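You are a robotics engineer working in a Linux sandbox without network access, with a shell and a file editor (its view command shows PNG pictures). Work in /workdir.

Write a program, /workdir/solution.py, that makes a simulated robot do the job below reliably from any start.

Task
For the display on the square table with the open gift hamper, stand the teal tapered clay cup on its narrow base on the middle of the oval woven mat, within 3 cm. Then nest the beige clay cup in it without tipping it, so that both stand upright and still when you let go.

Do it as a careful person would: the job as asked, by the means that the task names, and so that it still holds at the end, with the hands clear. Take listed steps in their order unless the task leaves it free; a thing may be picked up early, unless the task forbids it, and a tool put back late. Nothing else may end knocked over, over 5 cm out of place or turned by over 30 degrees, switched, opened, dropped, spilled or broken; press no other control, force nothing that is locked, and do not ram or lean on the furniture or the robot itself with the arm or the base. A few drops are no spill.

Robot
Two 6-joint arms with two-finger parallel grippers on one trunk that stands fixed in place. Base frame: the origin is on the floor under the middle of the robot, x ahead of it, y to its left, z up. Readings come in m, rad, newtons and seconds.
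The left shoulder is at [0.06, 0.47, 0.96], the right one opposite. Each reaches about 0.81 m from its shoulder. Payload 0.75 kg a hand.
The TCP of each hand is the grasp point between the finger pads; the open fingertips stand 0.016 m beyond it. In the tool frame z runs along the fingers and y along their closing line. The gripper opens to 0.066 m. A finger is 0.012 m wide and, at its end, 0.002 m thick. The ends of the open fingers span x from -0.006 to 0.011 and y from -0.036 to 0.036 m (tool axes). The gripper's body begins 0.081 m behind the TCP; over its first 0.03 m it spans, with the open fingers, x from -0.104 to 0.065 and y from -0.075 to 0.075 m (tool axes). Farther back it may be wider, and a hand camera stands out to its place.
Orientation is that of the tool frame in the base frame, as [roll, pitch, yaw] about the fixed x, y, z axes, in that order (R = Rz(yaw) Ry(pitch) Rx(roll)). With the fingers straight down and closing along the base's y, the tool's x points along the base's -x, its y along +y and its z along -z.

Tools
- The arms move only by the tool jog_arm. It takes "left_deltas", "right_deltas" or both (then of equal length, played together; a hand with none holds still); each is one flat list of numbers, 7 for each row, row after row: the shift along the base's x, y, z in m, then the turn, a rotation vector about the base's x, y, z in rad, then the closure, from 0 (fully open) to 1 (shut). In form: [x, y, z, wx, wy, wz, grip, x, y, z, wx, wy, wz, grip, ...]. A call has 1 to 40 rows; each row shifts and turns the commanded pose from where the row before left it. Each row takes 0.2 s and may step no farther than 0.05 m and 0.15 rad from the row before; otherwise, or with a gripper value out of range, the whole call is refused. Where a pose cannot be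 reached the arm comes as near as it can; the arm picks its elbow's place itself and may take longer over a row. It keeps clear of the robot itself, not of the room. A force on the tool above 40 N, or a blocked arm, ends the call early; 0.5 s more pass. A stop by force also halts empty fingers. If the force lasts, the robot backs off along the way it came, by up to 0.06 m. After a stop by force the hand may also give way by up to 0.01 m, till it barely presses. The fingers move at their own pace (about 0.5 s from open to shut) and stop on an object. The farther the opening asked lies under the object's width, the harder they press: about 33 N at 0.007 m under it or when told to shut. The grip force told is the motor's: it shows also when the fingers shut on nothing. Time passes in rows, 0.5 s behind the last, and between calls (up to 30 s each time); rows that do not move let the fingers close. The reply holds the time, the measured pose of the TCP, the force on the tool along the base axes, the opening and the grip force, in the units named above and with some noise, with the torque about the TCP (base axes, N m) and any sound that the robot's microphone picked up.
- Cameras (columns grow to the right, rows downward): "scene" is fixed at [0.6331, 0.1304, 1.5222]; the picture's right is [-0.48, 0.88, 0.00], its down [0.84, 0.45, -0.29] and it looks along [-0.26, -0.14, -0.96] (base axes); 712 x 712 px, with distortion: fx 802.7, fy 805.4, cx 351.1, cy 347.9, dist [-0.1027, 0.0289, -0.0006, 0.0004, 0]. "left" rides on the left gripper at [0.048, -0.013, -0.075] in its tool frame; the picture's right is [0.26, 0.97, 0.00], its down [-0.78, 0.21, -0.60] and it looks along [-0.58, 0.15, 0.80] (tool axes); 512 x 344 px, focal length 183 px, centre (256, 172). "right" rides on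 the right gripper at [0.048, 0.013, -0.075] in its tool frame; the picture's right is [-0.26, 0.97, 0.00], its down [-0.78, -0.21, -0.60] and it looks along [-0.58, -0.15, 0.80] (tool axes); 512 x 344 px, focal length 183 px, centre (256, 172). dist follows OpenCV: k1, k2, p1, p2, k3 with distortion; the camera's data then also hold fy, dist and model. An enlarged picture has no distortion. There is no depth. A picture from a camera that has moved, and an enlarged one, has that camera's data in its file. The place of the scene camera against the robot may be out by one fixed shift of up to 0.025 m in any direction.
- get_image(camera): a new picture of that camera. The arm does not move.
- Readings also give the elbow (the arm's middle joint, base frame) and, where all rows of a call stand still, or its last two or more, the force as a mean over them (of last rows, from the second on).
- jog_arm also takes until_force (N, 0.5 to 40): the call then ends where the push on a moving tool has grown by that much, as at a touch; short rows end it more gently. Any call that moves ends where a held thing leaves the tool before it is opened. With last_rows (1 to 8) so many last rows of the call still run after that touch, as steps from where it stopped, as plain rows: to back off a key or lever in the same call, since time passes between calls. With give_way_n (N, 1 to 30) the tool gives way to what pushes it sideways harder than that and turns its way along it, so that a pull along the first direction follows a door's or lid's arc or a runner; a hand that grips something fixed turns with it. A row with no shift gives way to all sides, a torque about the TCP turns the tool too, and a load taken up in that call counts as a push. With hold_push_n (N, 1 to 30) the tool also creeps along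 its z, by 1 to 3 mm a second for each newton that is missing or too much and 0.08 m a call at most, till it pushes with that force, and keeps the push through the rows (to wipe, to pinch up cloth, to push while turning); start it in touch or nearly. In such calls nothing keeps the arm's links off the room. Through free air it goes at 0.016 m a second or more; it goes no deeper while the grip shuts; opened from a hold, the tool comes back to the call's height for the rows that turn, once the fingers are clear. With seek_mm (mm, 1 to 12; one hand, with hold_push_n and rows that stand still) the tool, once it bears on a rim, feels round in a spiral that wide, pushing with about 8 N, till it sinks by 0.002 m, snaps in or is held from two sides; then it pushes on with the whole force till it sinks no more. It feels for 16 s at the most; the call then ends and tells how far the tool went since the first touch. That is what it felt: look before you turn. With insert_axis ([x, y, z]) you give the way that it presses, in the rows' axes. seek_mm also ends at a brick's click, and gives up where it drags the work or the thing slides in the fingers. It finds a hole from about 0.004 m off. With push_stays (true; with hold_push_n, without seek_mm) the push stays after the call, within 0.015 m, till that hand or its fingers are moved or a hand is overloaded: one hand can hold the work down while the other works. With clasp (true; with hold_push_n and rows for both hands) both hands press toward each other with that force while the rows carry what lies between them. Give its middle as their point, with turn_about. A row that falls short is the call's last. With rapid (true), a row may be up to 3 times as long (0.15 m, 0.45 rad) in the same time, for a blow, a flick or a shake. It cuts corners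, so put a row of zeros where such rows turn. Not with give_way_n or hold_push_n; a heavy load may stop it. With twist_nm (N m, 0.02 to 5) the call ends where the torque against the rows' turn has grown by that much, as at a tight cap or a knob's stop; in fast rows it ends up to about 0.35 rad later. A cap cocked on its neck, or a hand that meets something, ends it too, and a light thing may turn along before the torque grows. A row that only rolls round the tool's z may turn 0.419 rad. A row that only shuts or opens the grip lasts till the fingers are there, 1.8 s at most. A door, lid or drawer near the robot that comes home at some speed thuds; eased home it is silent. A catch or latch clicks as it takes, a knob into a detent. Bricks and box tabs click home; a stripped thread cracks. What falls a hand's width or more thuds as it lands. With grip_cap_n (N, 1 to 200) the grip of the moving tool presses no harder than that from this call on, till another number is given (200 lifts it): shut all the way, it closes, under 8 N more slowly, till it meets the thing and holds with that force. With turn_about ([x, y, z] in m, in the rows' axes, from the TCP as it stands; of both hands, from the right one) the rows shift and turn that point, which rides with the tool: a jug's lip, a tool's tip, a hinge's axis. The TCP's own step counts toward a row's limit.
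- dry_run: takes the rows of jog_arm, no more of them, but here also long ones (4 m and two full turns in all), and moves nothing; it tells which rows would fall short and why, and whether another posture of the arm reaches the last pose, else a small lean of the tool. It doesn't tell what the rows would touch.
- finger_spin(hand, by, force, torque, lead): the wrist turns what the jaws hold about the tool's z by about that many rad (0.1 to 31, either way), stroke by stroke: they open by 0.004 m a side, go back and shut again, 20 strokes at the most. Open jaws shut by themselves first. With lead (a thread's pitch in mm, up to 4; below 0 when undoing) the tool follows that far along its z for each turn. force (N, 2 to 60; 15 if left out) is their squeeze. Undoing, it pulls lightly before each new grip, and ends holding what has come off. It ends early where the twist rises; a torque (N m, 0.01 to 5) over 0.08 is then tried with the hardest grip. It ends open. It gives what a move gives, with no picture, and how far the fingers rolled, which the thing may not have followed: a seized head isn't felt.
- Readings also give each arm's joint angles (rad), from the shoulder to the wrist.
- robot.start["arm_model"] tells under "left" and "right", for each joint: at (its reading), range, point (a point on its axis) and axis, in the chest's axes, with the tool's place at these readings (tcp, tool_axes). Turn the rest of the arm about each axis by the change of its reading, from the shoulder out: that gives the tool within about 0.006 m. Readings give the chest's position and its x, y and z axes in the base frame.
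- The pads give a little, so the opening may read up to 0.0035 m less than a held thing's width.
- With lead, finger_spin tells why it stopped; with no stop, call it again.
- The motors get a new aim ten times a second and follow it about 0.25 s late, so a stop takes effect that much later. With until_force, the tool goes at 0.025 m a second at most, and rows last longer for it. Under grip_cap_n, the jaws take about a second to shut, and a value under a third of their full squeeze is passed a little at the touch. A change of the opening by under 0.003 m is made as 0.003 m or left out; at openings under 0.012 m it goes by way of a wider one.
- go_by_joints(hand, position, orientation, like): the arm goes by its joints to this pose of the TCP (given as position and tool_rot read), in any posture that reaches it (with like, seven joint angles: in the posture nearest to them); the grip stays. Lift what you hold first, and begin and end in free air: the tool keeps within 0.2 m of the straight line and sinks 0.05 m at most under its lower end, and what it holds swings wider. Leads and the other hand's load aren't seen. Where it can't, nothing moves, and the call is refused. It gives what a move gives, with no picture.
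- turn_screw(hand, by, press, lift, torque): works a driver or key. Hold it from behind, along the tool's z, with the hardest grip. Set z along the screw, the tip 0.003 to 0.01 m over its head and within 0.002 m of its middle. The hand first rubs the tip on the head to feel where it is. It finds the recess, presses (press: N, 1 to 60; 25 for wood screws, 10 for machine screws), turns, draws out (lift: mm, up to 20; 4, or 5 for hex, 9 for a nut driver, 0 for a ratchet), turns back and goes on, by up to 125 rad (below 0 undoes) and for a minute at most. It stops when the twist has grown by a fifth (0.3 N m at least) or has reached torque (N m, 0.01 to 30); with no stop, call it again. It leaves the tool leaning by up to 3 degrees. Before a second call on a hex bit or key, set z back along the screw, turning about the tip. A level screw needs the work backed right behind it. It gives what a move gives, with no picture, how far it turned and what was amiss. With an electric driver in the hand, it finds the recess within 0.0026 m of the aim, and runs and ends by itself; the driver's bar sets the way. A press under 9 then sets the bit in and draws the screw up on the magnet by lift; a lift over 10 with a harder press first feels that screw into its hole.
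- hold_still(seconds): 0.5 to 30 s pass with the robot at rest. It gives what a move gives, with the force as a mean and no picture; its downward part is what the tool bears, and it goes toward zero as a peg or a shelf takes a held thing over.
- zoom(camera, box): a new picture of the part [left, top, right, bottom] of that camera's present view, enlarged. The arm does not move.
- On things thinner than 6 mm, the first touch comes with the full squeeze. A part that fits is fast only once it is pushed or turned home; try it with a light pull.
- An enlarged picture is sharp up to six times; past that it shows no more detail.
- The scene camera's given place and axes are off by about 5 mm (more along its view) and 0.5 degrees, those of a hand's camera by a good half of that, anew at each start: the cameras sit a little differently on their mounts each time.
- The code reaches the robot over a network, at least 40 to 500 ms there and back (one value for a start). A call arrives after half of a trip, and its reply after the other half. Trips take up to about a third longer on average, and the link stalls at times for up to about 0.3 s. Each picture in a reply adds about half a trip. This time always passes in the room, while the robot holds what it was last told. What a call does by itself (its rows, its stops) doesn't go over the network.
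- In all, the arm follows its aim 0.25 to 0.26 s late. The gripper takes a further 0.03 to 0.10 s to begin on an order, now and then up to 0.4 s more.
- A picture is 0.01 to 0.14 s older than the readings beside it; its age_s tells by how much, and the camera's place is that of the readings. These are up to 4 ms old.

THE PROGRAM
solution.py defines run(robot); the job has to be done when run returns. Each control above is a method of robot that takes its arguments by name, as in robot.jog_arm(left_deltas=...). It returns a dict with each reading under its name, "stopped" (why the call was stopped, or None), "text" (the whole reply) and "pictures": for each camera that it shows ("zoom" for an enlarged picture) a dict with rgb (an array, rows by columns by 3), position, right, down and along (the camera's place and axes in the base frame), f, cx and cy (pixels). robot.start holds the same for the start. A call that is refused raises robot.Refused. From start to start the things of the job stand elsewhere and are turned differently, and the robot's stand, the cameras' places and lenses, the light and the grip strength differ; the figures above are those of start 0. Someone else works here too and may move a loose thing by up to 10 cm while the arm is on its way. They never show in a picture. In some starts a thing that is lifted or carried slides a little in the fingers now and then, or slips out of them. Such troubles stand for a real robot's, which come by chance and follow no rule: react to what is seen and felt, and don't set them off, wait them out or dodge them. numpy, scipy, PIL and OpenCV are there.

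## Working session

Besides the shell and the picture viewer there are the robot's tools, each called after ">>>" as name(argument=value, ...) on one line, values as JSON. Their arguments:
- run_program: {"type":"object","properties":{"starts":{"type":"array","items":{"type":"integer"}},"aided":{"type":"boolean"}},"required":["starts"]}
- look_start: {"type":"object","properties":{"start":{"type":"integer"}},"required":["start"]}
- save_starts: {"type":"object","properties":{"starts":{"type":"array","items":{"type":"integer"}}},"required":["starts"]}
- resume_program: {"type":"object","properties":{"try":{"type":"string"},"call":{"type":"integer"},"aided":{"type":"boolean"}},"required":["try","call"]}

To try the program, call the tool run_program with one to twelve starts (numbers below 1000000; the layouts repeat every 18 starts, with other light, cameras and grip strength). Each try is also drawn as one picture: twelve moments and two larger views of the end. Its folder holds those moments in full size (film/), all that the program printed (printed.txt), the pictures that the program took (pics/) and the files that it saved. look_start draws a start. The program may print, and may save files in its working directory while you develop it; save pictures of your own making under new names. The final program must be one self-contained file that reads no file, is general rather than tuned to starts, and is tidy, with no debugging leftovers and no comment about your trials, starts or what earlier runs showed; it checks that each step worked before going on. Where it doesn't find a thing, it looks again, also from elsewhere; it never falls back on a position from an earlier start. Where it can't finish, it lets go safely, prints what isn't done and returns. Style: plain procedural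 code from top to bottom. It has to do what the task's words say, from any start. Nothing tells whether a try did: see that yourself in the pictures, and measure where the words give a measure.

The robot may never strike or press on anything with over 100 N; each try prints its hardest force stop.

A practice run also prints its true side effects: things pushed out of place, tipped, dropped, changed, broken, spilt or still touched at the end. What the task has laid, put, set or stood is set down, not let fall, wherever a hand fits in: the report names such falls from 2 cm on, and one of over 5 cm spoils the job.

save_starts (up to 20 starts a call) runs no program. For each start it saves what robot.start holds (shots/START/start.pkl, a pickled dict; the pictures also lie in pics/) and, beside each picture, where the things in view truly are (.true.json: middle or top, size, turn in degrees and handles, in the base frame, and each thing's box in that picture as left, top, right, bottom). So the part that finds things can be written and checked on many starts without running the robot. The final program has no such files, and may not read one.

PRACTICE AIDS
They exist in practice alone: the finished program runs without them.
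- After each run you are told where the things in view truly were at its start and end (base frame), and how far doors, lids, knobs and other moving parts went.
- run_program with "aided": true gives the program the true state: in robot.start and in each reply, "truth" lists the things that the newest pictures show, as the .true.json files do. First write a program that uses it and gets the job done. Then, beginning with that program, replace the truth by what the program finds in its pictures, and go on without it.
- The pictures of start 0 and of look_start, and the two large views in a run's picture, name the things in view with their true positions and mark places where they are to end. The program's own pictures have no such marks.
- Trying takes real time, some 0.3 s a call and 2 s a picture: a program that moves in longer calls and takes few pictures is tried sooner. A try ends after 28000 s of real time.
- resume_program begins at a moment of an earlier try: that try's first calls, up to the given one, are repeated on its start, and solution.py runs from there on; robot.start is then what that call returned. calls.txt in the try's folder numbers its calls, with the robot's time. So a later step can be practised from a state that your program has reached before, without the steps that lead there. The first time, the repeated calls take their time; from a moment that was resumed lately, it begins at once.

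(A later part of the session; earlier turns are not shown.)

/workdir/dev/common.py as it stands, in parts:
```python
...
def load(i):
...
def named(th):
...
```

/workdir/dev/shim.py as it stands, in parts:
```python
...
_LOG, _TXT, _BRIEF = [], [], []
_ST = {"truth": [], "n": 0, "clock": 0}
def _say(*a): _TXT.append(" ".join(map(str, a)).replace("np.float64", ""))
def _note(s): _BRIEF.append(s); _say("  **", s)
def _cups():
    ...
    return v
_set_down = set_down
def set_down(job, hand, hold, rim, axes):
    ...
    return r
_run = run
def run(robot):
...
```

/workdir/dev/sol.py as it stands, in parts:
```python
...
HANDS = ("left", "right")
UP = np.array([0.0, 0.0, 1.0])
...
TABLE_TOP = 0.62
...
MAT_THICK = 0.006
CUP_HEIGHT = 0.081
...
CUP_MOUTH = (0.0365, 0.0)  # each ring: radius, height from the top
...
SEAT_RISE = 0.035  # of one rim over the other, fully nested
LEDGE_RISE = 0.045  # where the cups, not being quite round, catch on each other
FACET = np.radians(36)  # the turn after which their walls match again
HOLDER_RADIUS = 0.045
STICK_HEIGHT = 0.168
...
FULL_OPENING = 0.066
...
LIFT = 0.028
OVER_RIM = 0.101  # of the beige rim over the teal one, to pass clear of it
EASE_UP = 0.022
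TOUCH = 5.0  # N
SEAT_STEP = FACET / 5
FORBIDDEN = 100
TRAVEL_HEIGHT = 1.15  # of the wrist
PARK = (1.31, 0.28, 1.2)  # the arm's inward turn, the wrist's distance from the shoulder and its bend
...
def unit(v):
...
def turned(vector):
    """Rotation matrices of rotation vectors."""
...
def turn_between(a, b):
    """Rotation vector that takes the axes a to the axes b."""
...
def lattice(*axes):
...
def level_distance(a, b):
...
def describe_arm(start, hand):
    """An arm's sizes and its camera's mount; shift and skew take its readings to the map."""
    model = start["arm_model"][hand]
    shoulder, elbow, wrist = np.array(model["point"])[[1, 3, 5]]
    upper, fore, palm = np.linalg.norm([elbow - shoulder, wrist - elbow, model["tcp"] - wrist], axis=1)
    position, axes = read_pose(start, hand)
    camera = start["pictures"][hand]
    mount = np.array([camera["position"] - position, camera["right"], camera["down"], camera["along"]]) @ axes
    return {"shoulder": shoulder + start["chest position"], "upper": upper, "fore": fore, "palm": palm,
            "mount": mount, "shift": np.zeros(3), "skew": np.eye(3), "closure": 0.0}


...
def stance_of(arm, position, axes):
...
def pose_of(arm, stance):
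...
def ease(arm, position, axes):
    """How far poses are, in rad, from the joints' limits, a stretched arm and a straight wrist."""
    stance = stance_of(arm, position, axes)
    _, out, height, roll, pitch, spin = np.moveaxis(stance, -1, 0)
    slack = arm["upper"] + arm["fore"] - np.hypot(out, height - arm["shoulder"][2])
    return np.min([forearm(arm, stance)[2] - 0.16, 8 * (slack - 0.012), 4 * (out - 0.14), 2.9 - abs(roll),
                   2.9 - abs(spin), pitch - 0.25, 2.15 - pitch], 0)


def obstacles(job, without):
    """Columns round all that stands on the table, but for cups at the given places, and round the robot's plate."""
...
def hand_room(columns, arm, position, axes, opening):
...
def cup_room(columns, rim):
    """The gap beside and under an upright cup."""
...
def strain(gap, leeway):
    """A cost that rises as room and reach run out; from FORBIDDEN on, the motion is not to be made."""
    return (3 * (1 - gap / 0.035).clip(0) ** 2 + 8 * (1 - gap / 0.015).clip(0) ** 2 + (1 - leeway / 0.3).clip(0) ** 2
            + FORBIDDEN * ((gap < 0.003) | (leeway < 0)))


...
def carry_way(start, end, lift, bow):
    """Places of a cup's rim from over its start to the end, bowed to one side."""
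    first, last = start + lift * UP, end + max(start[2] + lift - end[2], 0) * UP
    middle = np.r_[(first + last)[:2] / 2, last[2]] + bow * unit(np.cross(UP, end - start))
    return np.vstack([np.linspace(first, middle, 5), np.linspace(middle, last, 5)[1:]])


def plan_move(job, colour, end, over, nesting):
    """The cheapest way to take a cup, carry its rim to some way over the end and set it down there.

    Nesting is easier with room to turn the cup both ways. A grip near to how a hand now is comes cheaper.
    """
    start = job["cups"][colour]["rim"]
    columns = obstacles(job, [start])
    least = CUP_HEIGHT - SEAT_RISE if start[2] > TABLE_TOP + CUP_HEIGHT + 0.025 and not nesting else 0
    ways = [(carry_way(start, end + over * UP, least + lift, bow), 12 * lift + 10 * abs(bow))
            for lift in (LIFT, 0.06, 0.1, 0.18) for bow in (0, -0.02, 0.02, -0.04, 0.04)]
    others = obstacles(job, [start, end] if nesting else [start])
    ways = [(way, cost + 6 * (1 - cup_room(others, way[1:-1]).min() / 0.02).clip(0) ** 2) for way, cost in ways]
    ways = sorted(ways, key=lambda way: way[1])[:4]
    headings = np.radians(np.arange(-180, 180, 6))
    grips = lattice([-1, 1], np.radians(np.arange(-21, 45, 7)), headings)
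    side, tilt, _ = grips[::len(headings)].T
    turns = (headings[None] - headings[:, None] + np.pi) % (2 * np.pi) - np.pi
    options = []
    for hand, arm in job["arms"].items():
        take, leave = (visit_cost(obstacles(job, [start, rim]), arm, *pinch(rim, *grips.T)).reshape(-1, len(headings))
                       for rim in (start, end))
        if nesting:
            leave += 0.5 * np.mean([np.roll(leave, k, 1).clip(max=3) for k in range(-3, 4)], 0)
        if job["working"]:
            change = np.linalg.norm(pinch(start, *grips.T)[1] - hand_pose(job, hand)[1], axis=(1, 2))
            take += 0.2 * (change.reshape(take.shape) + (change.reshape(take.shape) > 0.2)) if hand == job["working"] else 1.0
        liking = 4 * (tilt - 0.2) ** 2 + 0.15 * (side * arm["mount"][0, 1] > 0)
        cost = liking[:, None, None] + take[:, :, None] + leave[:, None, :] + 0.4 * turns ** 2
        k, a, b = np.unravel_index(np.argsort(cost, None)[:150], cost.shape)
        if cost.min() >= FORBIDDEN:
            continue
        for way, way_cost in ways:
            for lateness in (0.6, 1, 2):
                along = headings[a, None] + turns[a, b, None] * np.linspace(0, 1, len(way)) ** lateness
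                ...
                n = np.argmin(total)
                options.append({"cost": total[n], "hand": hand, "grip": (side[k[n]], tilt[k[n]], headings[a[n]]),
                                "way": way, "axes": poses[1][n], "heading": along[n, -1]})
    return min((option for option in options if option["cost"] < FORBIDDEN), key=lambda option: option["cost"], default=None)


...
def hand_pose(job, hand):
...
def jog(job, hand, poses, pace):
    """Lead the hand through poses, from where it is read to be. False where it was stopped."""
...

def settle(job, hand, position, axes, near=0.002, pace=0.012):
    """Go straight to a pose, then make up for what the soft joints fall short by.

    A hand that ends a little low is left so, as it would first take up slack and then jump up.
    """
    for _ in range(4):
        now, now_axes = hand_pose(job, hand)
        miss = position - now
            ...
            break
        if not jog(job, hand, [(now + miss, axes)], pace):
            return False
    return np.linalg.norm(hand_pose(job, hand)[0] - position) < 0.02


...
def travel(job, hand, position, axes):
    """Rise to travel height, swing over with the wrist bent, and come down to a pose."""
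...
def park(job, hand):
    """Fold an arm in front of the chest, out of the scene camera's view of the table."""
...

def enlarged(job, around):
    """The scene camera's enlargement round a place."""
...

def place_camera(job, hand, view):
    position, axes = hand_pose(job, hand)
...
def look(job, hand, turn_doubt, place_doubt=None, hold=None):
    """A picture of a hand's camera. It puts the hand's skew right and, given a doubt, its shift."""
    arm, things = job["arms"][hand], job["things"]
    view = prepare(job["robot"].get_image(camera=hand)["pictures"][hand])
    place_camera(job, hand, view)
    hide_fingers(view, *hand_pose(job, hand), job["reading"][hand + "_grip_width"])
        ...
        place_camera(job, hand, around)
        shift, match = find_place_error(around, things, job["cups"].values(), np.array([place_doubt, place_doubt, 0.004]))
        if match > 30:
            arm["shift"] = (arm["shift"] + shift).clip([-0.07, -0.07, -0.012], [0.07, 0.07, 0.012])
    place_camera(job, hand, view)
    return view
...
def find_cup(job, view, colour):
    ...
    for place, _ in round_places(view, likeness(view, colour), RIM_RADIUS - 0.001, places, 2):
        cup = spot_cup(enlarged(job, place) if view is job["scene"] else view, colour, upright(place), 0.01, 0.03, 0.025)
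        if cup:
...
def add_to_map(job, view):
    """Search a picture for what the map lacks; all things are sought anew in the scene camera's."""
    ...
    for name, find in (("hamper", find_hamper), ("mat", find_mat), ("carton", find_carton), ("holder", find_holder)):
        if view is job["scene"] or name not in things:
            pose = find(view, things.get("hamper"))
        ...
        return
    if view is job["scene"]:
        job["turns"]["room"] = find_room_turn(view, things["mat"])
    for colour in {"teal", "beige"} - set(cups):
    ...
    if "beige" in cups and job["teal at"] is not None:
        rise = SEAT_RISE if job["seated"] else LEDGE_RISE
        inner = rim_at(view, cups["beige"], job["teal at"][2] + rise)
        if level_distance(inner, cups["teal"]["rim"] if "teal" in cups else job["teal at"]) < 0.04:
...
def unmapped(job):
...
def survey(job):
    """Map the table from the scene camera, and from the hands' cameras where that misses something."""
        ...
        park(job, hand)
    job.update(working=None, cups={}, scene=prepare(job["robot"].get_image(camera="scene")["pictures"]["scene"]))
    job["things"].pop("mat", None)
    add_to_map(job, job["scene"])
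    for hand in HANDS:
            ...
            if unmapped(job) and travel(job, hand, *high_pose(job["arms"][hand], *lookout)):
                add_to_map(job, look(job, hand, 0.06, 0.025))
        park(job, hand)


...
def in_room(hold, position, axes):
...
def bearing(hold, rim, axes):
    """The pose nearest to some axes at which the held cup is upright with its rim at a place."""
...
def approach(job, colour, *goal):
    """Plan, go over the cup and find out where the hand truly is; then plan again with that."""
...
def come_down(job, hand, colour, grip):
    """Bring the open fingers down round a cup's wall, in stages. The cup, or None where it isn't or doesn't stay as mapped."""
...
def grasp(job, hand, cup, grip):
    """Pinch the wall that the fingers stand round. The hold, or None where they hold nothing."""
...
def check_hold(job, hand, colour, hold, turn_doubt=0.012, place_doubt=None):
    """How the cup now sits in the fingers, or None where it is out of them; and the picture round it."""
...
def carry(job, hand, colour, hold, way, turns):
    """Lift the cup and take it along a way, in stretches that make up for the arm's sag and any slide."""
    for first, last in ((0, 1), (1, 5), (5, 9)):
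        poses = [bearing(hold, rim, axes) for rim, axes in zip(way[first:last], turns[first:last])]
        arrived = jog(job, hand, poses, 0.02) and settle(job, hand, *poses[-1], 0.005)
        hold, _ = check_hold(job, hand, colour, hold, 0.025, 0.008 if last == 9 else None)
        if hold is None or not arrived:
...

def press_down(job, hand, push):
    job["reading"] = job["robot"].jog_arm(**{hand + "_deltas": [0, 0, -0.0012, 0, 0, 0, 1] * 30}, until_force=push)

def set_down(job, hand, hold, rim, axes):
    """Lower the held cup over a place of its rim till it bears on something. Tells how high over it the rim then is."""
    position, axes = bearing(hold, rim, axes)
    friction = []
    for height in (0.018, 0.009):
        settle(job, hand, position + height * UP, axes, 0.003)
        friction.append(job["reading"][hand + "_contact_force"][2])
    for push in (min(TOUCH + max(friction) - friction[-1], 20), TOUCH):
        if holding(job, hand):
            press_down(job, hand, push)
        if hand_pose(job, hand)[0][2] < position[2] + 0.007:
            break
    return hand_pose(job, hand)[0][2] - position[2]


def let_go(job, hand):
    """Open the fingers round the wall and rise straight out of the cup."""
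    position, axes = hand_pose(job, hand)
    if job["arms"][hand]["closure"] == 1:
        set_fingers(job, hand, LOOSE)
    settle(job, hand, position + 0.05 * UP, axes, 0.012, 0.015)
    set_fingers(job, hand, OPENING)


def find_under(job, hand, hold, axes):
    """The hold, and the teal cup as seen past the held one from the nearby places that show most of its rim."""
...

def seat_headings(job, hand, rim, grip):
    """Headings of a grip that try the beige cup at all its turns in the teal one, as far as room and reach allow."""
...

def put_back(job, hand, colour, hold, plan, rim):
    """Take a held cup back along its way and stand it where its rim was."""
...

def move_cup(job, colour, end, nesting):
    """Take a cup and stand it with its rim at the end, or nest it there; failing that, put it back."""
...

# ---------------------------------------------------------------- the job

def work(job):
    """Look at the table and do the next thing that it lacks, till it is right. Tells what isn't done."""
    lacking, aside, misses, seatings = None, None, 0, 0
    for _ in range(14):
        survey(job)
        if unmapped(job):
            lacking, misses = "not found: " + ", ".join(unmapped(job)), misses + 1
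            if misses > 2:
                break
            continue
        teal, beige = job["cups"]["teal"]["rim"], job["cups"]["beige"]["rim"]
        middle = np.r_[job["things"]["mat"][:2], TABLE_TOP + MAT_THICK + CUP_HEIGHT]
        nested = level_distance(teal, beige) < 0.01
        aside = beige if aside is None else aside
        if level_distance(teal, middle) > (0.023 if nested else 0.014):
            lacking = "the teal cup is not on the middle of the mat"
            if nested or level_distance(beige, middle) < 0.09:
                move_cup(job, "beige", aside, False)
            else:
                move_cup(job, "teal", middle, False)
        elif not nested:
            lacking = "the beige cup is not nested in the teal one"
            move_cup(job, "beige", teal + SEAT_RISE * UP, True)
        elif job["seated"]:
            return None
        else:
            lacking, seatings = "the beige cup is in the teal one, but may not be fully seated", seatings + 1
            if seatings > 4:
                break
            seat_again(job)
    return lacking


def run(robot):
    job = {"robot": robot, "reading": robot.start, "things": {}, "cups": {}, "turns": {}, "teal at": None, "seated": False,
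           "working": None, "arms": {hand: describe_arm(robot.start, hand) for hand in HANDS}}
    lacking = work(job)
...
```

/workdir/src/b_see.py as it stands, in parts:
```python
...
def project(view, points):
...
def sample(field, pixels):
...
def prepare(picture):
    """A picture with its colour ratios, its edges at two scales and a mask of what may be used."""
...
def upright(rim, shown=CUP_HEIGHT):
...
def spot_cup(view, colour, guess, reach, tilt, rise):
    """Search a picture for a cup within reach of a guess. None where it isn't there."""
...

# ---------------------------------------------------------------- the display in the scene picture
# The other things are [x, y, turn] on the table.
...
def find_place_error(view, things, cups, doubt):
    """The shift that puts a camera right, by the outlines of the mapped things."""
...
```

```bash
cd /workdir && python - <<'EOF'
def edit(p,*pairs):
    s=open(p).read()
    for a,b in pairs:
        if isinstance(a,tuple):
            i=s.index(a[0]); j=s.index(a[1],i) if a[1] else len(s); s=s[:i]+b+s[j:]
        else:
            assert s.count(a)==1,(p,a,s.count(a)); s=s.replace(a,b)
    open(p,'w').write(s)
open('dev/ed.py','w').write('''def edit(p,*pairs):
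    p='/workdir/'+p; s=open(p).read()
    for a,b in pairs:
        if isinstance(a,tuple):
            i=s.index(a[0]); j=s.index(a[1],i) if a[1] else len(s); s=s[:i]+b+s[j:]
        else:
            assert s.count(a)==1,(p,a,s.count(a)); s=s.replace(a,b)
    open(p,'w').write(s)
''')
edit('src/a_head.py',
 ('FACET = np.radians(36)  # the turn after which their walls match again\n','FREEING_TURN = np.radians(18)  # that takes a caught cup to where it slides in\n'),
 ('SEAT_STEP = FACET / 5\n',''),
 ('EASE_UP = 0.022\n','RELEASE_RISE = 0.047\n'),
 ('TOUCH = 5.0  # N\n','TOUCH = 5.0  # N\nFRICTION = 6.0  # N, the least that the joints are taken to show on the way down\n'))
edit('src/c_plan.py',
 ('''"closure": 0.0}''','''"closure": 0.0, "doubt": 0.025}'''),
 ('8 * (slack - 0.012)','5 * (slack - 0.012)'),
 ('''    return (3 * (1 - gap / 0.035).clip(0) ** 2 + 8 * (1 - gap / 0.015).clip(0) ** 2 + (1 - leeway / 0.3).clip(0) ** 2
''','''    return (3 * (1 - gap / 0.035).clip(0) ** 2 + 8 * (1 - gap / 0.015).clip(0) ** 2 + 3 * (1 - leeway / 0.3).clip(0) ** 2
'''),
 ('''+ bow * unit(np.cross(UP, end - start))''','''+ bow * np.cross(UP, end - start)'''),
 (('def plan_move','    headings = np.radians(np.arange(-180'),'''def plan_move(job, colour, end, over):
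    """The cheapest way to take a cup, carry its rim to some way over the end and set it down there.

    A cup that is to stay where it is gets turned. A grip near to how a hand now is comes cheaper.
    """
    start = job["cups"][colour]["rim"]
    columns, others = obstacles(job, [start]), obstacles(job, [start, end])
    stays = level_distance(start, end) < 0.005
    least = CUP_HEIGHT - SEAT_RISE if start[2] > TABLE_TOP + CUP_HEIGHT + 0.025 and not stays else 0
    ways = [(carry_way(start, end + over * UP, least + lift, bow), 12 * lift + 2 * abs(bow))
            for lift in (LIFT, 0.06, 0.1, 0.18) for bow in (0, -0.1, 0.1, -0.2, 0.2)]
    ways = [(way, cost + 6 * (1 - cup_room(others, way[1:-1]).min() / 0.02).clip(0) ** 2) for way, cost in ways]
    ways = sorted(ways, key=lambda way: way[1])[:1 if stays else 4]
'''),
 ('''% (2 * np.pi) - np.pi
''','''% (2 * np.pi) - np.pi
    turn_cost = FORBIDDEN * ~np.isclose(abs(turns), FREEING_TURN) if stays else 0.4 * turns ** 2
'''),
 ('''        if nesting:
            leave += 0.5 * np.mean([np.roll(leave, k, 1).clip(max=3) for k in range(-3, 4)], 0)
''',''),
 ('leave[:, None, :] + 0.4 * turns ** 2','leave[:, None, :] + turn_cost'),
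 (', "heading": along[n, -1]}','}'))
edit('src/d_move.py',
 ('def settle(job, hand, position, axes, near=0.002, pace=0.012):','def settle(job, hand, position, axes, near=0.002, pace=0.012, push=18):'),
 ('''    A hand that ends a little low is left so, as it would first take up slack and then jump up.
''','''    A hand that ends a little low is left so, as it would first take up slack and then jump up.
    It goes no lower once it meets the given push.
'''),
 ('''            break
        if not jog(job, hand, [(now + miss, axes)], pace):
''','''            break
        blocked = miss[2] < 0 and job["reading"][hand + "_contact_force"][2] > push
        if blocked or not jog(job, hand, [(now + miss, axes)], pace):
'''))
edit('src/b_see.py',
 ('''# ---------------------------------------------------------------- the display in the scene picture''','''def nest_rise(view, inner):
    """How far the inner cup's rim stands over the teal lip round it, seen from the side. None where that lip doesn't show."""
    eye = view["position"] - inner["rim"]
    angles = np.arctan2(eye[1], eye[0]) + np.linspace(-1.3, 1.3, 41)
    arc = np.c_[np.cos(angles), np.sin(angles), np.zeros(len(angles))]
    rises = np.arange(0.026, 0.066, 0.0005)
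    mouth = inner["rim"] - rises[:, None, None] * inner["axis"] + CUP_MOUTH[0] * arc
    teal = np.clip((0.1 - view["ratios"][..., 0]) / 0.4, 0, 1) * view["free"]
    under, over = (sample(teal, project(view, mouth + height * UP)).mean(1) for height in (-0.0015, 0.0015))
    return rises[np.argmax(under - over)] if np.max(under - over) > 0.25 else None


# ---------------------------------------------------------------- the display in the scene picture'''))
edit('src/e_job.py',
 (('def enlarged','def place_camera'),'''def snapshot(job, camera):
    return prepare(dict(job["robot"].get_image(camera=camera)["pictures"][camera], camera=camera))


def enlarged(job, view, around):
    """The enlargement round a place of what a camera has just shown."""
    size = np.array(view["free"].shape[::-1])
    half = min(0.075 * view["f"] / np.linalg.norm(around - view["position"]), size.min() / 2)
    middle = project(view, around).clip(half, size - half)
    box = np.r_[middle - half, middle + half].round().astype(int).tolist()
    picture = job["robot"].zoom(camera=view["camera"], box=box)["pictures"]["zoom"]
    scale = 240 / picture["rgb"].shape[1]
    return prepare({"rgb": cv2.resize(picture["rgb"], None, fx=scale, fy=scale, interpolation=cv2.INTER_AREA),
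                    **{key: picture[key] * scale for key in ("f", "cx", "cy")},
                    **{key: view[key] for key in ("position", "right", "down", "along")}})


'''),
 ('''    view = prepare(job["robot"].get_image(camera=hand)["pictures"][hand])
''','''    view = snapshot(job, hand)
'''),
 ('''        shift, match = find_place_error(around, things, job["cups"].values(), np.array([place_doubt, place_doubt, 0.004]))
        if match > 30:
            arm["shift"] = (arm["shift"] + shift).clip([-0.07, -0.07, -0.012], [0.07, 0.07, 0.012])
''','''        doubt = np.array([place_doubt, place_doubt, 0.0005 if hold else 0.004])
        shift, match = find_place_error(around, things, job["cups"].values(), doubt)
        if match > 30:
            arm["shift"] = (arm["shift"] + shift).clip([-0.06, -0.06, -0.012], [0.06, 0.06, 0.012])
            arm["doubt"] = 0.013
'''),
 ('enlarged(job, place) if view is job["scene"] else view','enlarged(job, view, place)'),
 ('''        if view is job["scene"] or name not in things:''','''        if view["camera"] == "scene" or name not in things:'''),
 ('''    if view is job["scene"]:
''','''    if view["camera"] == "scene":
'''),
 ('''        rise = SEAT_RISE if job["seated"] else LEDGE_RISE
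''','''        rise = (SEAT_RISE + LEDGE_RISE) / 2
'''),
 ('''    job.update(working=None, cups={}, scene=prepare(job["robot"].get_image(camera="scene")["pictures"]["scene"]))
''','''    job.update(working=None, cups={})
'''),
 ('add_to_map(job, job["scene"])','add_to_map(job, snapshot(job, "scene"))'),
 ('''                add_to_map(job, look(job, hand, 0.06, 0.025))
        park(job, hand)
''','''                add_to_map(job, look(job, hand, 0.06, job["arms"][hand]["doubt"]))
        park(job, hand)


def side_pose(job, hand, place):
    """The pose near a hand's parking place from which its camera best shows a place from the side, and its cost."""
    arm = job["arms"][hand]
    inward = -np.sign(arm["shoulder"][1]) * np.linspace(0.7, PARK[0], 4)
    turns = np.linspace(-1.8, 1.8, 13)
    stances = lattice(inward, [PARK[1]], [1.06, 1.12], turns, np.linspace(0.4, 1.6, 7), turns)
    positions, axes = pose_of(arm, stances)
    cameras = arm["mount"] @ np.swapaxes(axes, 1, 2)
    sight = place - positions - cameras[:, 0]
    right, down, along = np.einsum("nij,nj->in", cameras[:, 1:], unit(sight))
    sharpness = level_distance(sight, 0) / (sight ** 2).sum(1)
    gap = hand_room(obstacles(job, [place + 1]), arm, positions, axes, FULL_OPENING)
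    cost = (strain(gap - 0.02, ease(arm, positions, axes)) + 20 * (right ** 2 + (down + 0.33) ** 2) + FORBIDDEN * (along < 0.8)
            + 0.2 * (stances[:, 3] ** 2 + stances[:, 5] ** 2) - sharpness + FORBIDDEN * (level_distance(sight, 0) < -sight[:, 2]))
    k = np.argmin(cost)
    return cost[k], hand, positions[k], axes[k]


def measure_nest(job):
    """How far the beige rim stands over the teal one, by one hand's camera or, in doubt, by both. None where unseen."""
    cup, rises = job["cups"]["beige"], []
    for cost, hand, position, axes in sorted(side_pose(job, hand, cup["rim"]) for hand in HANDS):
        if cost < FORBIDDEN / 2 and travel(job, hand, position, axes):
            view = enlarged(job, look(job, hand, 0.06, job["arms"][hand]["doubt"]), cup["rim"] - 0.03 * UP)
            inner = spot_cup(view, "beige", cup, 0.03, 0.05, 0.012)
            rise = inner and nest_rise(view, inner)
            rises += [rise] if rise else []
        park(job, hand)
        if rises and abs(np.mean(rises) - (SEAT_RISE + LEDGE_RISE) / 2) > 0.02:
            break
    return np.mean(rises) if rises else None
'''),
 ('''        look(job, hand, 0.06, 0.025)
        job["working"]''','''        look(job, hand, 0.06, job["arms"][hand]["doubt"])
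        job["working"]'''),
 ('''0.025, 0.008 if last == 9 else None)''','''0.025, 0.008 if last == 9 and far else None)'''),
 ('''    for first, last in ((0, 1), (1, 5), (5, 9)):''','''    far = level_distance(way[0], way[-1]) > 0.06
    for first, last in ((0, 1), (1, 5), (5, 9)):'''),
 (('def press_down','def let_go'),'''def set_down(job, hand, hold, rim, axes):
    """Lower the held cup over a place of its rim till it bears on something. False where that is well above it."""
    position, axes = bearing(hold, rim, axes)
    friction = FRICTION
    for height in (0.018, 0.009):
        settle(job, hand, position + height * UP, axes, 0.003)
        friction = max(friction, job["reading"][hand + "_contact_force"][2])
    push = min(TOUCH + friction - job["reading"][hand + "_contact_force"][2], 25)
    job["reading"] = job["robot"].jog_arm(**{hand + "_deltas": [0, 0, -0.0012, 0, 0, 0, 1] * 36}, until_force=push)
    return hand_pose(job, hand)[0][2] < position[2] + 0.014


def lower_in(job, hand, hold, rim, axes):
    """Lower the held beige cup into the teal one till its rim is at a place. The hold, and whether it got there."""
    for height in (0.025, 0.012, 0.0):
        settle(job, hand, *bearing(hold, rim + height * UP, axes), 0.003, push=TOUCH + FRICTION)
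        hold = check_hold(job, hand, "beige", hold, 0.005)[0] if height > 0.02 else hold
        if hold is None:
            return None, False
    return hold, np.linalg.norm(in_room(hold, *hand_pose(job, hand))["rim"] - rim) < 0.012


'''),
 (('def seat_headings','def put_back'),''),
 (('def move_cup','# ---------------------------------------------------------------- the job'),'''def move_cup(job, colour, end):
    """Take a cup and leave it with its rim at the end, on the table or in the teal cup; failing that, put it back."""
    start = job["cups"][colour]["rim"]
    nesting = colour == "beige" and level_distance(end, job["cups"]["teal"]["rim"]) < 0.01
    entering = nesting and level_distance(end, start) > 0.01
    plan = approach(job, colour, end, OVER_RIM - RELEASE_RISE if entering else LIFT)
    if plan is None:
        return
    hand, axes = plan["hand"], plan["axes"][-1]
    cup = come_down(job, hand, colour, plan["grip"])
    hold, arrived = cup and grasp(job, hand, cup, plan["grip"]), False
    if hold:
        del job["cups"][colour]
        plan["way"], end = (rims + (cup["rim"] - start) * np.maximum(1 - level_distance(rims, start)[..., None] / 0.08, UP)
                            for rims in (plan["way"], end))
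        hold, arrived = carry(job, hand, colour, hold, plan["way"], plan["axes"])
    if arrived and entering:
        hold, teal = find_under(job, hand, hold, axes)
        arrived = teal and settle(job, hand, *bearing(hold, teal["rim"] + OVER_RIM * UP, axes), 0.003)
        end = teal and teal["rim"] + RELEASE_RISE * UP
    if arrived and nesting:
        hold, arrived = lower_in(job, hand, hold, end, axes)
    elif arrived:
        arrived = set_down(job, hand, hold, end, axes)
    if hold and not arrived:
        put_back(job, hand, colour, hold, plan, cup["rim"])
    let_go(job, hand)


'''),
 (('def work','def run'),'''def work(job):
    """Look at the table and do the next thing that it lacks, till it is right. Tells what isn't done."""
    lacking, aside, misses = None, None, 0
    for _ in range(14):
        survey(job)
        if unmapped(job):
            lacking, misses = "not found: " + ", ".join(unmapped(job)), misses + 1
            if misses > 2:
                break
            continue
        teal, beige = job["cups"]["teal"]["rim"], job["cups"]["beige"]["rim"]
        middle = np.r_[job["things"]["mat"][:2], TABLE_TOP + MAT_THICK + CUP_HEIGHT]
        nested = level_distance(teal, beige) < 0.01
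        aside = beige if aside is None else aside
        if level_distance(teal, middle) > (0.023 if nested else 0.014):
            lacking = "the teal cup is not on the middle of the mat"
            if nested or level_distance(beige, middle) < 0.09:
                move_cup(job, "beige", aside)
            else:
                move_cup(job, "teal", middle)
        elif not nested:
            lacking = "the beige cup is not nested in the teal one"
            move_cup(job, "beige", teal + RELEASE_RISE * UP)
        else:
            rise = measure_nest(job)
            if rise is None:
                return "the cups are nested, but it could not be seen how deep"
            if rise < (SEAT_RISE + LEDGE_RISE) / 2:
                return None
            lacking = "the beige cup is in the teal one, but not fully seated"
            job["cups"]["beige"] = upright(teal + rise * UP, SEAT_RISE)
            move_cup(job, "beige", teal + RELEASE_RISE * UP)
    return lacking


'''),
 (''' "teal at": None, "seated": False,
           "working": None, "arms"''',''' "teal at": None,
           "working": None, "arms"'''))
edit('dev/shim.py',
 (('_set_down = set_down','_run = run'),'''_set_down, _lower_in, _rise, _enl = set_down, lower_in, nest_rise, enlarged
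def set_down(job, hand, hold, rim, axes):
    r = _set_down(job, hand, hold, rim, axes)
    high = 1000 * (in_room(hold, *hand_pose(job, hand))["rim"] - rim)[2]
    job["robot"].get_image(camera=hand)
    _say("    SETDOWN aim", rim, "high %.1f" % high); _note("d%+.0f" % high)
    return r
def lower_in(job, hand, hold, rim, axes):
    r = _lower_in(job, hand, hold, rim, axes)
    high = 1000 * (in_room(r[0] or hold, *hand_pose(job, hand))["rim"] - rim)[2]
    job["robot"].get_image(camera=hand); c = _cups()
    _say("    LOWERED aim", rim, "high %.1f" % high); _note("in%+.0f" % high + ("(%.0f)" % (1000 * abs(c[0]["centre"][2] - c[1]["centre"][2])) if len(c) == 2 else ""))
    return r
def nest_rise(view, inner):
    r = _rise(view, inner); c = _cups()
    _LOG.append((_ST["n"], "rise", dict(view={q: view[q] for q in ("rgb", "f", "cx", "cy", "position", "right", "down", "along")}, inner=inner, truth=c), r))
    _note("rise %s" % (r and "%.1f" % (1000 * r)) + ("(%.0f)" % (1000 * abs(c[0]["centre"][2] - c[1]["centre"][2])) if len(c) == 2 else ""))
    return r
'''))
EOF
bash dev/build.sh dev/shim.py; cd dev; cat t_plan.py; cat > t_side.py <<'EOF'
from common import *
import sol as S, time
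np.set_printoptions(suppress=True,precision=2,linewidth=200)
def mkjob(i):
    d,th=load(i); N=named(th); W=N['W']; y=np.radians(N['yaw'])
    job={'reading':d,'working':None,'arms':{h:S.describe_arm(d,h) for h in S.HANDS},'things':{'hamper':np.r_[W(.15,.19,0)[:2],y+np.radians(33)],'carton':np.r_[W(-.093,.247,0)[:2],y-np.radians(8)],'holder':np.r_[W(-.106,.027,0)[:2],0],'mat':np.r_[W(0,0,0)[:2],y]},
      'cups':{c:S.upright([*N[c]['centre'][:2],.701]) for c in('teal','beige')}}
    return job,W
def show(job,p):
    if not p: return 'NONE'
    arm=job['arms'][p['hand']]; sl=[]
    for rim,ax in((p['way'][0]-[0,0,.028],p['axes'][0]),(np.r_[p['way'][-1][:2],.75],p['axes'][-1])):
        s=S.stance_of(arm,rim-ax[:,1]*p['grip'][0]*.034,ax); sl.append(1000*(.606-np.hypot(s[1],s[2]-.96)))
    return '%.1f %s %+.0f t%.0f h%.0f%+.0f sl %.0f/%.0f'%(p['cost'],p['hand'][0],p['grip'][0],*np.degrees(p['grip'][1:]),np.degrees(S.turn_between(p['axes'][0],p['axes'][-1])[2]),*sl)
if __name__=='__main__':
  for i in range(18):
    job,W=mkjob(i); m=W(0,0,.707); o=[show(job,S.plan_move(job,'teal',m,S.LIFT))]
    job['cups']['teal']=S.upright(m); o.append(show(job,S.plan_move(job,'beige',m+[0,0,.047],.054)))
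    job['cups']['beige']=S.upright(m+[0,0,.045]); o.append(show(job,S.plan_move(job,'beige',m+[0,0,.047],S.LIFT)))
    for h in S.HANDS:
        c,_,p,a=S.side_pose(job,h,m+[0,0,.04]); cam=p+a@job['arms'][h]['mount'][0]-m-[0,0,.04]; o.append('%.1f %.0f@%.0f'%(c,1000*np.linalg.norm(cam),np.degrees(np.arccos(S.unit(cam)[2]))))
    print(i,' | '.join(o))
EOF
python t_side.py
```

```text
from common import *
import sol as S, time
np.set_printoptions(suppress=True,linewidth=200,precision=3)
def mkjob(i):
    d,th=load(i); N=named(th); W=N['W']; y=np.radians(N['yaw'])
    job=dict(arms={h:S.describe_arm(d,h) for h in S.HANDS},working=None,reading=d,
      things=dict(hamper=np.r_[W(.15,.19,0)[:2],y+np.radians(33)],mat=np.r_[W(0,0,0)[:2],y],carton=np.r_[W(-.093,.247,0)[:2],y-np.radians(8)],holder=np.r_[W(-.106,.027,0)[:2],0]),
      cups={c:S.upright(np.r_[N[c]['centre'][:2],.701]) for c in('teal','beige')})
    return d,N,job
def show(job,col,end,over,nesting):
    t0=time.time(); p=S.plan_move(job,col,end,over,nesting)
    if p is None: return 'NONE'
    st=job['cups'][col]['rim']
    arm=job['arms'][p['hand']]; cols=S.obstacles(job,[st]); s,t,h=p['grip']; turn=S.turn_between(p['axes'][0],p['axes'][-1])[2]
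    a=S.pinch(st,s,t,h); b=S.pinch(end,s,t,h+turn); w=S.pinch(p['way'],s,t,h+np.linspace(0,turn,9))
    return '%5.2f %-5s s%+d tilt %3.0f head %4.0f turn %4.0f | room %3.0f %3.0f %3.0f cup %3.0f | ease %.2f %.2f %.2f lift %.2f %.1fs'%(p['cost'],p['hand'],s,*np.degrees([t,h,turn]),
      1000*S.hand_room(cols,arm,*a,S.OPENING),1000*S.hand_room(S.obstacles(job,[st,end]),arm,*b,S.OPENING),1000*S.hand_room(cols,arm,*w,0).min(),1000*S.cup_room(cols,p['way']).min(),S.ease(arm,*a),S.ease(arm,*b),S.ease(arm,*w).min(),p['way'][0,2]-.701,time.time()-t0)
if __name__=='__main__':
  for i in range(18):
    d,N,job=mkjob(i)
    m=np.r_[job['things']['mat'][:2],.707]
    print('%2d'%i,'teal ',show(job,'teal',m,S.LIFT,False))
    job['cups']['teal']=S.upright(m)
    print('   beige',show(job,'beige',m+[0,0,.035],0.081-.035+.02,True))
0 1.5 l +1 t28 h-78-18 sl 93/103 | 2.8 r +1 t-7 h-78+6 sl 136/50 | 0.8 l +1 t28 h-108+18 sl 93/107 | -1.9 389@50 | -1.9 374@57
1 1.7 l +1 t28 h-66-30 sl 85/106 | 4.5 r -1 t35 h84-42 sl 167/44 | 0.6 l +1 t21 h-72-18 sl 97/96 | -1.8 390@51 | -1.7 416@61
2 0.9 l +1 t14 h-102-24 sl 91/105 | 4.2 r -1 t-21 h150+42 sl 155/54 | 0.3 l +1 t14 h-96+18 sl 117/113 | -2.0 359@48 | -1.7 418@54
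3 1.0 r -1 t21 h-60-24 sl 108/302 | 7.9 r -1 t28 h-96+0 sl 367/283 | 0.3 r -1 t14 h-102+18 sl 288/302 | -0.7 742@68 | -1.7 264@46
4 1.9 l +1 t28 h-66-18 sl 82/78 | 2.7 r +1 t-7 h-84+12 sl 145/53 | 1.2 l +1 t21 h-78-18 sl 60/59 | -1.8 413@53 | -1.9 396@52
5 1.1 l +1 t28 h-72-18 sl 99/94 | 2.7 r +1 t-7 h-78+6 sl 134/52 | 1.0 l +1 t28 h-102+18 sl 86/96 | -1.9 399@51 | -1.9 396@51
6 1.5 l -1 t28 h-24-30 sl 230/332 | 1.9 l +1 t-7 h-30+0 sl 170/349 | 0.3 l +1 t14 h126+18 sl 278/277 | -1.7 311@46 | -0.8 720@67
7 0.9 l +1 t14 h-102-24 sl 90/105 | 4.7 r -1 t-21 h156+36 sl 143/56 | 0.3 l +1 t14 h-120+18 sl 109/116 | -2.0 359@48 | -1.7 417@54
8 1.9 l +1 t28 h-72-18 sl 84/93 | 2.9 r +1 t-7 h-78+6 sl 144/52 | 1.1 l +1 t28 h-84-18 sl 95/85 | -1.9 400@51 | -1.9 396@51
9 1.3 l +1 t28 h-66-24 sl 87/98 | 4.0 r -1 t28 h0+42 sl 115/51 | 0.9 l +1 t28 h-102+18 sl 89/100 | -1.9 397@52 | -1.8 416@53
10 1.1 l +1 t28 h-72-18 sl 97/98 | 4.6 r -1 t-21 h156+36 sl 133/61 | 0.9 l +1 t28 h-102+18 sl 89/100 | -1.9 397@52 | -1.8 413@53
11 1.2 l +1 t28 h-66-24 sl 91/98 | 3.2 r -1 t28 h90-48 sl 174/55 | 0.9 l +1 t28 h-102+18 sl 89/100 | -1.9 397@52 | -1.8 413@53
12 1.1 l +1 t21 h-84-24 sl 99/107 | 3.0 r -1 t-14 h150+42 sl 170/61 | 0.4 l +1 t21 h-90-18 sl 114/107 | -1.9 347@54 | -1.9 373@55
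13 1.0 l +1 t14 h-96-30 sl 91/105 | 4.7 r -1 t35 h90-48 sl 193/54 | 0.3 l +1 t14 h-120+18 sl 109/116 | -2.0 358@47 | -1.7 425@54
14 0.6 l +1 t21 h-90-18 sl 102/108 | 2.9 r -1 t21 h108-60 sl 154/54 | 0.4 l +1 t21 h-90-18 sl 116/108 | -1.9 371@48 | -1.9 373@55
15 0.6 l +1 t21 h-96-12 sl 107/101 | 3.0 r +1 t-7 h-78+6 sl 157/48 | 0.4 l +1 t21 h-96+18 sl 107/108 | -1.9 376@48 | -1.9 372@57
16 2.0 l +1 t28 h-60-30 sl 80/97 | 4.0 r -1 t35 h84-42 sl 180/58 | 0.9 l +1 t28 h-102+18 sl 88/100 | -1.9 398@52 | -1.7 427@54
17 1.7 l +1 t28 h-60-18 sl 80/86 | 4.6 r -1 t35 h78-36 sl 147/50 | 1.1 l +1 t21 h-72-18 sl 68/68 | -1.8 413@54 | -1.7 436@56
```

>>> run_program(starts=[2,7,8,9,10,11], aided=true)

```text
start 2: the program ran to its end; ended at 388 s after 286 calls; force stops 1, the hardest at 40 N; side effects: none; picture: runs/013_start2/film.png
truly, at the start (base frame, m): clay cup middle [0.573, 0.22, 0.661], turned -135.0 degrees; oval woven mat middle [0.429, 0.05, 0.623], turned -135.0 degrees; clay cup middle [0.458, -0.145, 0.661], turned -142.0 degrees; agarbatti stick middle [0.38, -0.037, 0.712], turned -135.0 degrees; snack jar middle [0.631, 0.141, 0.717], turned -170.0 degrees; incense holder middle [0.373, -0.044, 0.641], turned -135.0 degrees; snack jar middle [0.617, 0.064, 0.718], turned -162.0 degrees; incense box middle [0.538, -0.19, 0.737], turned -143.0 degrees; snack jar middle [0.696, 0.106, 0.736], turned -178.0 degrees; incense box middle [0.686, 0.039, 0.756], turned -115.0 degrees; snack jar middle [0.601, -0.062, 0.726], turned -146.0 degrees
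truly, at the end (base frame, m): clay cup middle [0.441, 0.049, 0.667], turned -134.0 degrees; oval woven mat middle [0.43, 0.051, 0.623], turned -135.0 degrees; clay cup middle [0.442, 0.049, 0.703], turned -134.0 degrees; agarbatti stick middle [0.381, -0.037, 0.712], turned -135.0 degrees; incense holder middle [0.375, -0.043, 0.641], turned -135.0 degrees
Done: the cups stand nested on the middle of the mat.
S teal:l14 lost S teal:l14 d+1 S beige:r-21 in+58(58) d-5 S teal:l21 d+0 S beige:r35 in+12(41) d-4 S beige:r28 in+7(38) #273!stopped in row 1 (right hand): the force on the to #277 no-teal #278 no-teal S rise 34.5(36) rise 34.0(36) | 388s 286 calls cpu 71

start 7: the program ran to its end; ended at 522 s after 374 calls; force stops 0; side effects: none; picture: runs/013_start7/film.png
truly, at the start (base frame, m): clay cup middle [0.573, 0.219, 0.661], turned -135.0 degrees; oval woven mat middle [0.428, 0.049, 0.623], turned -135.0 degrees; clay cup middle [0.473, -0.135, 0.661], turned 128.0 degrees; agarbatti stick middle [0.379, -0.038, 0.712], turned -135.0 degrees; incense box middle [0.537, -0.191, 0.737], turned -143.0 degrees; snack jar middle [0.6, -0.063, 0.726], turned -146.0 degrees; incense holder middle [0.373, -0.045, 0.641], turned -135.0 degrees; spice jar middle [0.656, -0.017, 0.725], turned -154.0 degrees; snack jar middle [0.616, 0.063, 0.718], turned -162.0 degrees; incense box middle [0.685, 0.038, 0.756], turned -115.0 degrees; snack jar middle [0.631, 0.14, 0.717], turned -170.0 degrees; hamper insert middle [0.643, 0.027, 0.654], turned -102.0 degrees; hamper lid middle [0.758, 0.002, 0.763], turned -102.0 degrees; hamper box middle [0.669, 0.021, 0.672], turned -102.0 degrees; snack jar middle [0.695, 0.106, 0.736], turned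 -178.0 degrees; display table middle [0.58, -0.017, 0.31], turned -135.0 degrees
truly, at the end (base frame, m): clay cup middle [0.452, 0.049, 0.667], turned 149.0 degrees; oval woven mat middle [0.429, 0.05, 0.623], turned -135.0 degrees; clay cup middle [0.453, 0.049, 0.705], turned 77.0 degrees; agarbatti stick middle [0.377, -0.036, 0.712], turned -135.0 degrees; incense holder middle [0.373, -0.044, 0.641], turned -135.0 degrees
Done: the cups stand nested on the middle of the mat.
S teal:l21 d+0 S beige:r-21 in+47(60) d-2 S beige:r28 in+7(44) #147 no-teal #148 no-teal S rise None(45) rise 43.5(45) beige:l21 lost #170 no-teal #171 no-teal S rise None(45) rise 43.5(45) beige:l21 in+2(43) #217 no-teal #218 no-teal S beige:r35 lost #229 no-teal #230 no-teal S beige:r28 d+6 S teal:l21 lost S teal:l21 d+0 S beige:r-21 in+10(38) #365 no-teal #366 no-teal S rise 35.5(38) rise 35.5(38) | 522s 374 calls cpu 101

start 8: the program ran to its end; ended at 221 s after 147 calls; force stops 0; side effects: none; picture: runs/013_start8/film.png
truly, at the start (base frame, m): clay cup middle [0.597, 0.167, 0.661], turned -135.0 degrees; oval woven mat middle [0.453, -0.003, 0.623], turned -135.0 degrees; clay cup middle [0.49, -0.189, 0.661], turned -66.0 degrees; agarbatti stick middle [0.403, -0.09, 0.712], turned -135.0 degrees; incense box middle [0.561, -0.243, 0.737], turned -143.0 degrees; snack jar middle [0.624, -0.115, 0.726], turned -146.0 degrees; incense holder middle [0.397, -0.097, 0.641], turned -135.0 degrees; snack jar middle [0.641, 0.011, 0.718], turned -162.0 degrees; spice jar middle [0.68, -0.069, 0.725], turned -154.0 degrees; incense box middle [0.709, -0.014, 0.756], turned -115.0 degrees; snack jar middle [0.655, 0.088, 0.717], turned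 -170.0 degrees; hamper insert middle [0.667, -0.025, 0.654], turned -102.0 degrees; snack jar middle [0.719, 0.053, 0.736], turned -178.0 degrees; hamper lid middle [0.782, -0.05, 0.763], turned -102.0 degrees; hamper box middle [0.693, -0.031, 0.672], turned -102.0 degrees
truly, at the end (base frame, m): clay cup middle [0.452, 0.002, 0.667], turned -155.0 degrees; oval woven mat middle [0.453, -0.003, 0.623], turned -135.0 degrees; clay cup middle [0.452, 0.001, 0.705], turned -47.0 degrees; agarbatti stick middle [0.403, -0.09, 0.712], turned -135.0 degrees; incense holder middle [0.397, -0.097, 0.641], turned -135.0 degrees
Done: the cups stand nested on the middle of the mat.
S teal:l28 d+5 S beige:r-7 in-1(45) #89 no-teal #90 no-teal S rise 42.5(45) rise 43.0(45) beige:l21 in-0(46) #138 no-teal #139 no-teal S rise 36.5(38) rise 36.5(38) | 221s 147 calls cpu 39

start 9: the program ran to its end; ended at 149 s after 98 calls; force stops 0; side effects: none; picture: runs/013_start9/film.png
truly, at the start (base frame, m): clay cup middle [0.621, 0.222, 0.661], turned 128.0 degrees; oval woven mat middle [0.468, 0.018, 0.623], turned -135.0 degrees; clay cup middle [0.511, -0.187, 0.661], turned -135.0 degrees; agarbatti stick middle [0.419, -0.069, 0.712], turned -135.0 degrees; incense holder middle [0.412, -0.076, 0.641], turned -135.0 degrees; snack jar middle [0.67, 0.109, 0.717], turned -170.0 degrees; snack jar middle [0.656, 0.032, 0.718], turned -162.0 degrees; incense box middle [0.577, -0.222, 0.737], turned -143.0 degrees; snack jar middle [0.735, 0.075, 0.736], turned -178.0 degrees; snack jar middle [0.639, -0.094, 0.726], turned -146.0 degrees; incense box middle [0.724, 0.007, 0.756], turned -115.0 degrees
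truly, at the end (base frame, m): clay cup middle [0.471, 0.019, 0.667], turned 105.0 degrees; oval woven mat middle [0.468, 0.018, 0.623], turned -135.0 degrees; clay cup middle [0.471, 0.019, 0.703], turned -111.0 degrees; agarbatti stick middle [0.419, -0.069, 0.712], turned -135.0 degrees; incense holder middle [0.412, -0.076, 0.641], turned -135.0 degrees
Done: the cups stand nested on the middle of the mat.
S teal:l28 d+5 S beige:r28 in+2(51) #88 no-teal #89 no-teal S rise 35.5(36) rise 35.0(36) | 149s 98 calls cpu 26

start 10: the program ran to its end; ended at 154 s after 101 calls; force stops 0; side effects: none; picture: runs/013_start10/film.png
truly, at the start (base frame, m): clay cup middle [0.599, 0.204, 0.661], turned 128.0 degrees; oval woven mat middle [0.465, 0.015, 0.623], turned -135.0 degrees; clay cup middle [0.511, -0.162, 0.661], turned -29.0 degrees; agarbatti stick middle [0.415, -0.073, 0.712], turned -135.0 degrees; incense box middle [0.573, -0.225, 0.737], turned -143.0 degrees; incense holder middle [0.409, -0.079, 0.641], turned -135.0 degrees; snack jar middle [0.667, 0.105, 0.717], turned -170.0 degrees; snack jar middle [0.636, -0.098, 0.726], turned -146.0 degrees; snack jar middle [0.653, 0.029, 0.718], turned -162.0 degrees
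truly, at the end (base frame, m): clay cup middle [0.464, 0.009, 0.667], turned 118.0 degrees; oval woven mat middle [0.465, 0.015, 0.623], turned -135.0 degrees; clay cup middle [0.464, 0.008, 0.704], turned 10.0 degrees; agarbatti stick middle [0.415, -0.073, 0.712], turned -135.0 degrees; incense holder middle [0.409, -0.079, 0.641], turned -135.0 degrees
Done: the cups stand nested on the middle of the mat.
S teal:l28 d-1 S beige:r-14 in-0(44) #92 no-teal #93 no-teal S rise 35.5(37) rise 35.5(37) | 153s 101 calls cpu 26

start 11: the program ran to its end; ended at 156 s after 107 calls; force stops 0; side effects: none; picture: runs/013_start11/film.png
truly, at the start (base frame, m): clay cup middle [0.61, 0.206, 0.661], turned 59.0 degrees; oval woven mat middle [0.465, 0.015, 0.623], turned -135.0 degrees; clay cup middle [0.484, -0.179, 0.661], turned 150.0 degrees; agarbatti stick middle [0.415, -0.073, 0.712], turned -135.0 degrees; incense box middle [0.573, -0.226, 0.737], turned -143.0 degrees; incense holder middle [0.409, -0.079, 0.641], turned -135.0 degrees; snack jar middle [0.636, -0.098, 0.726], turned -146.0 degrees; snack jar middle [0.667, 0.105, 0.717], turned -170.0 degrees; snack jar middle [0.653, 0.028, 0.718], turned -162.0 degrees; spice jar middle [0.692, -0.052, 0.725], turned -154.0 degrees; snack jar middle [0.731, 0.071, 0.736], turned -178.0 degrees; incense box middle [0.721, 0.004, 0.756], turned -115.0 degrees; hamper insert middle [0.679, -0.008, 0.654], turned -102.0 degrees; hamper lid middle [0.794, -0.032, 0.763], turned -102.0 degrees
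truly, at the end (base frame, m): clay cup middle [0.469, 0.023, 0.667], turned 42.0 degrees; oval woven mat middle [0.465, 0.015, 0.623], turned -135.0 degrees; clay cup middle [0.469, 0.023, 0.702], turned 114.0 degrees; agarbatti stick middle [0.415, -0.073, 0.712], turned -135.0 degrees; incense holder middle [0.409, -0.079, 0.641], turned -135.0 degrees
Done: the cups stand nested on the middle of the mat.
S teal:l28 d+0 S beige:r28 in-5(43) #97 no-teal #98 no-teal S rise 34.5(35) rise 34.0(35) | 156s 107 calls cpu 25
```

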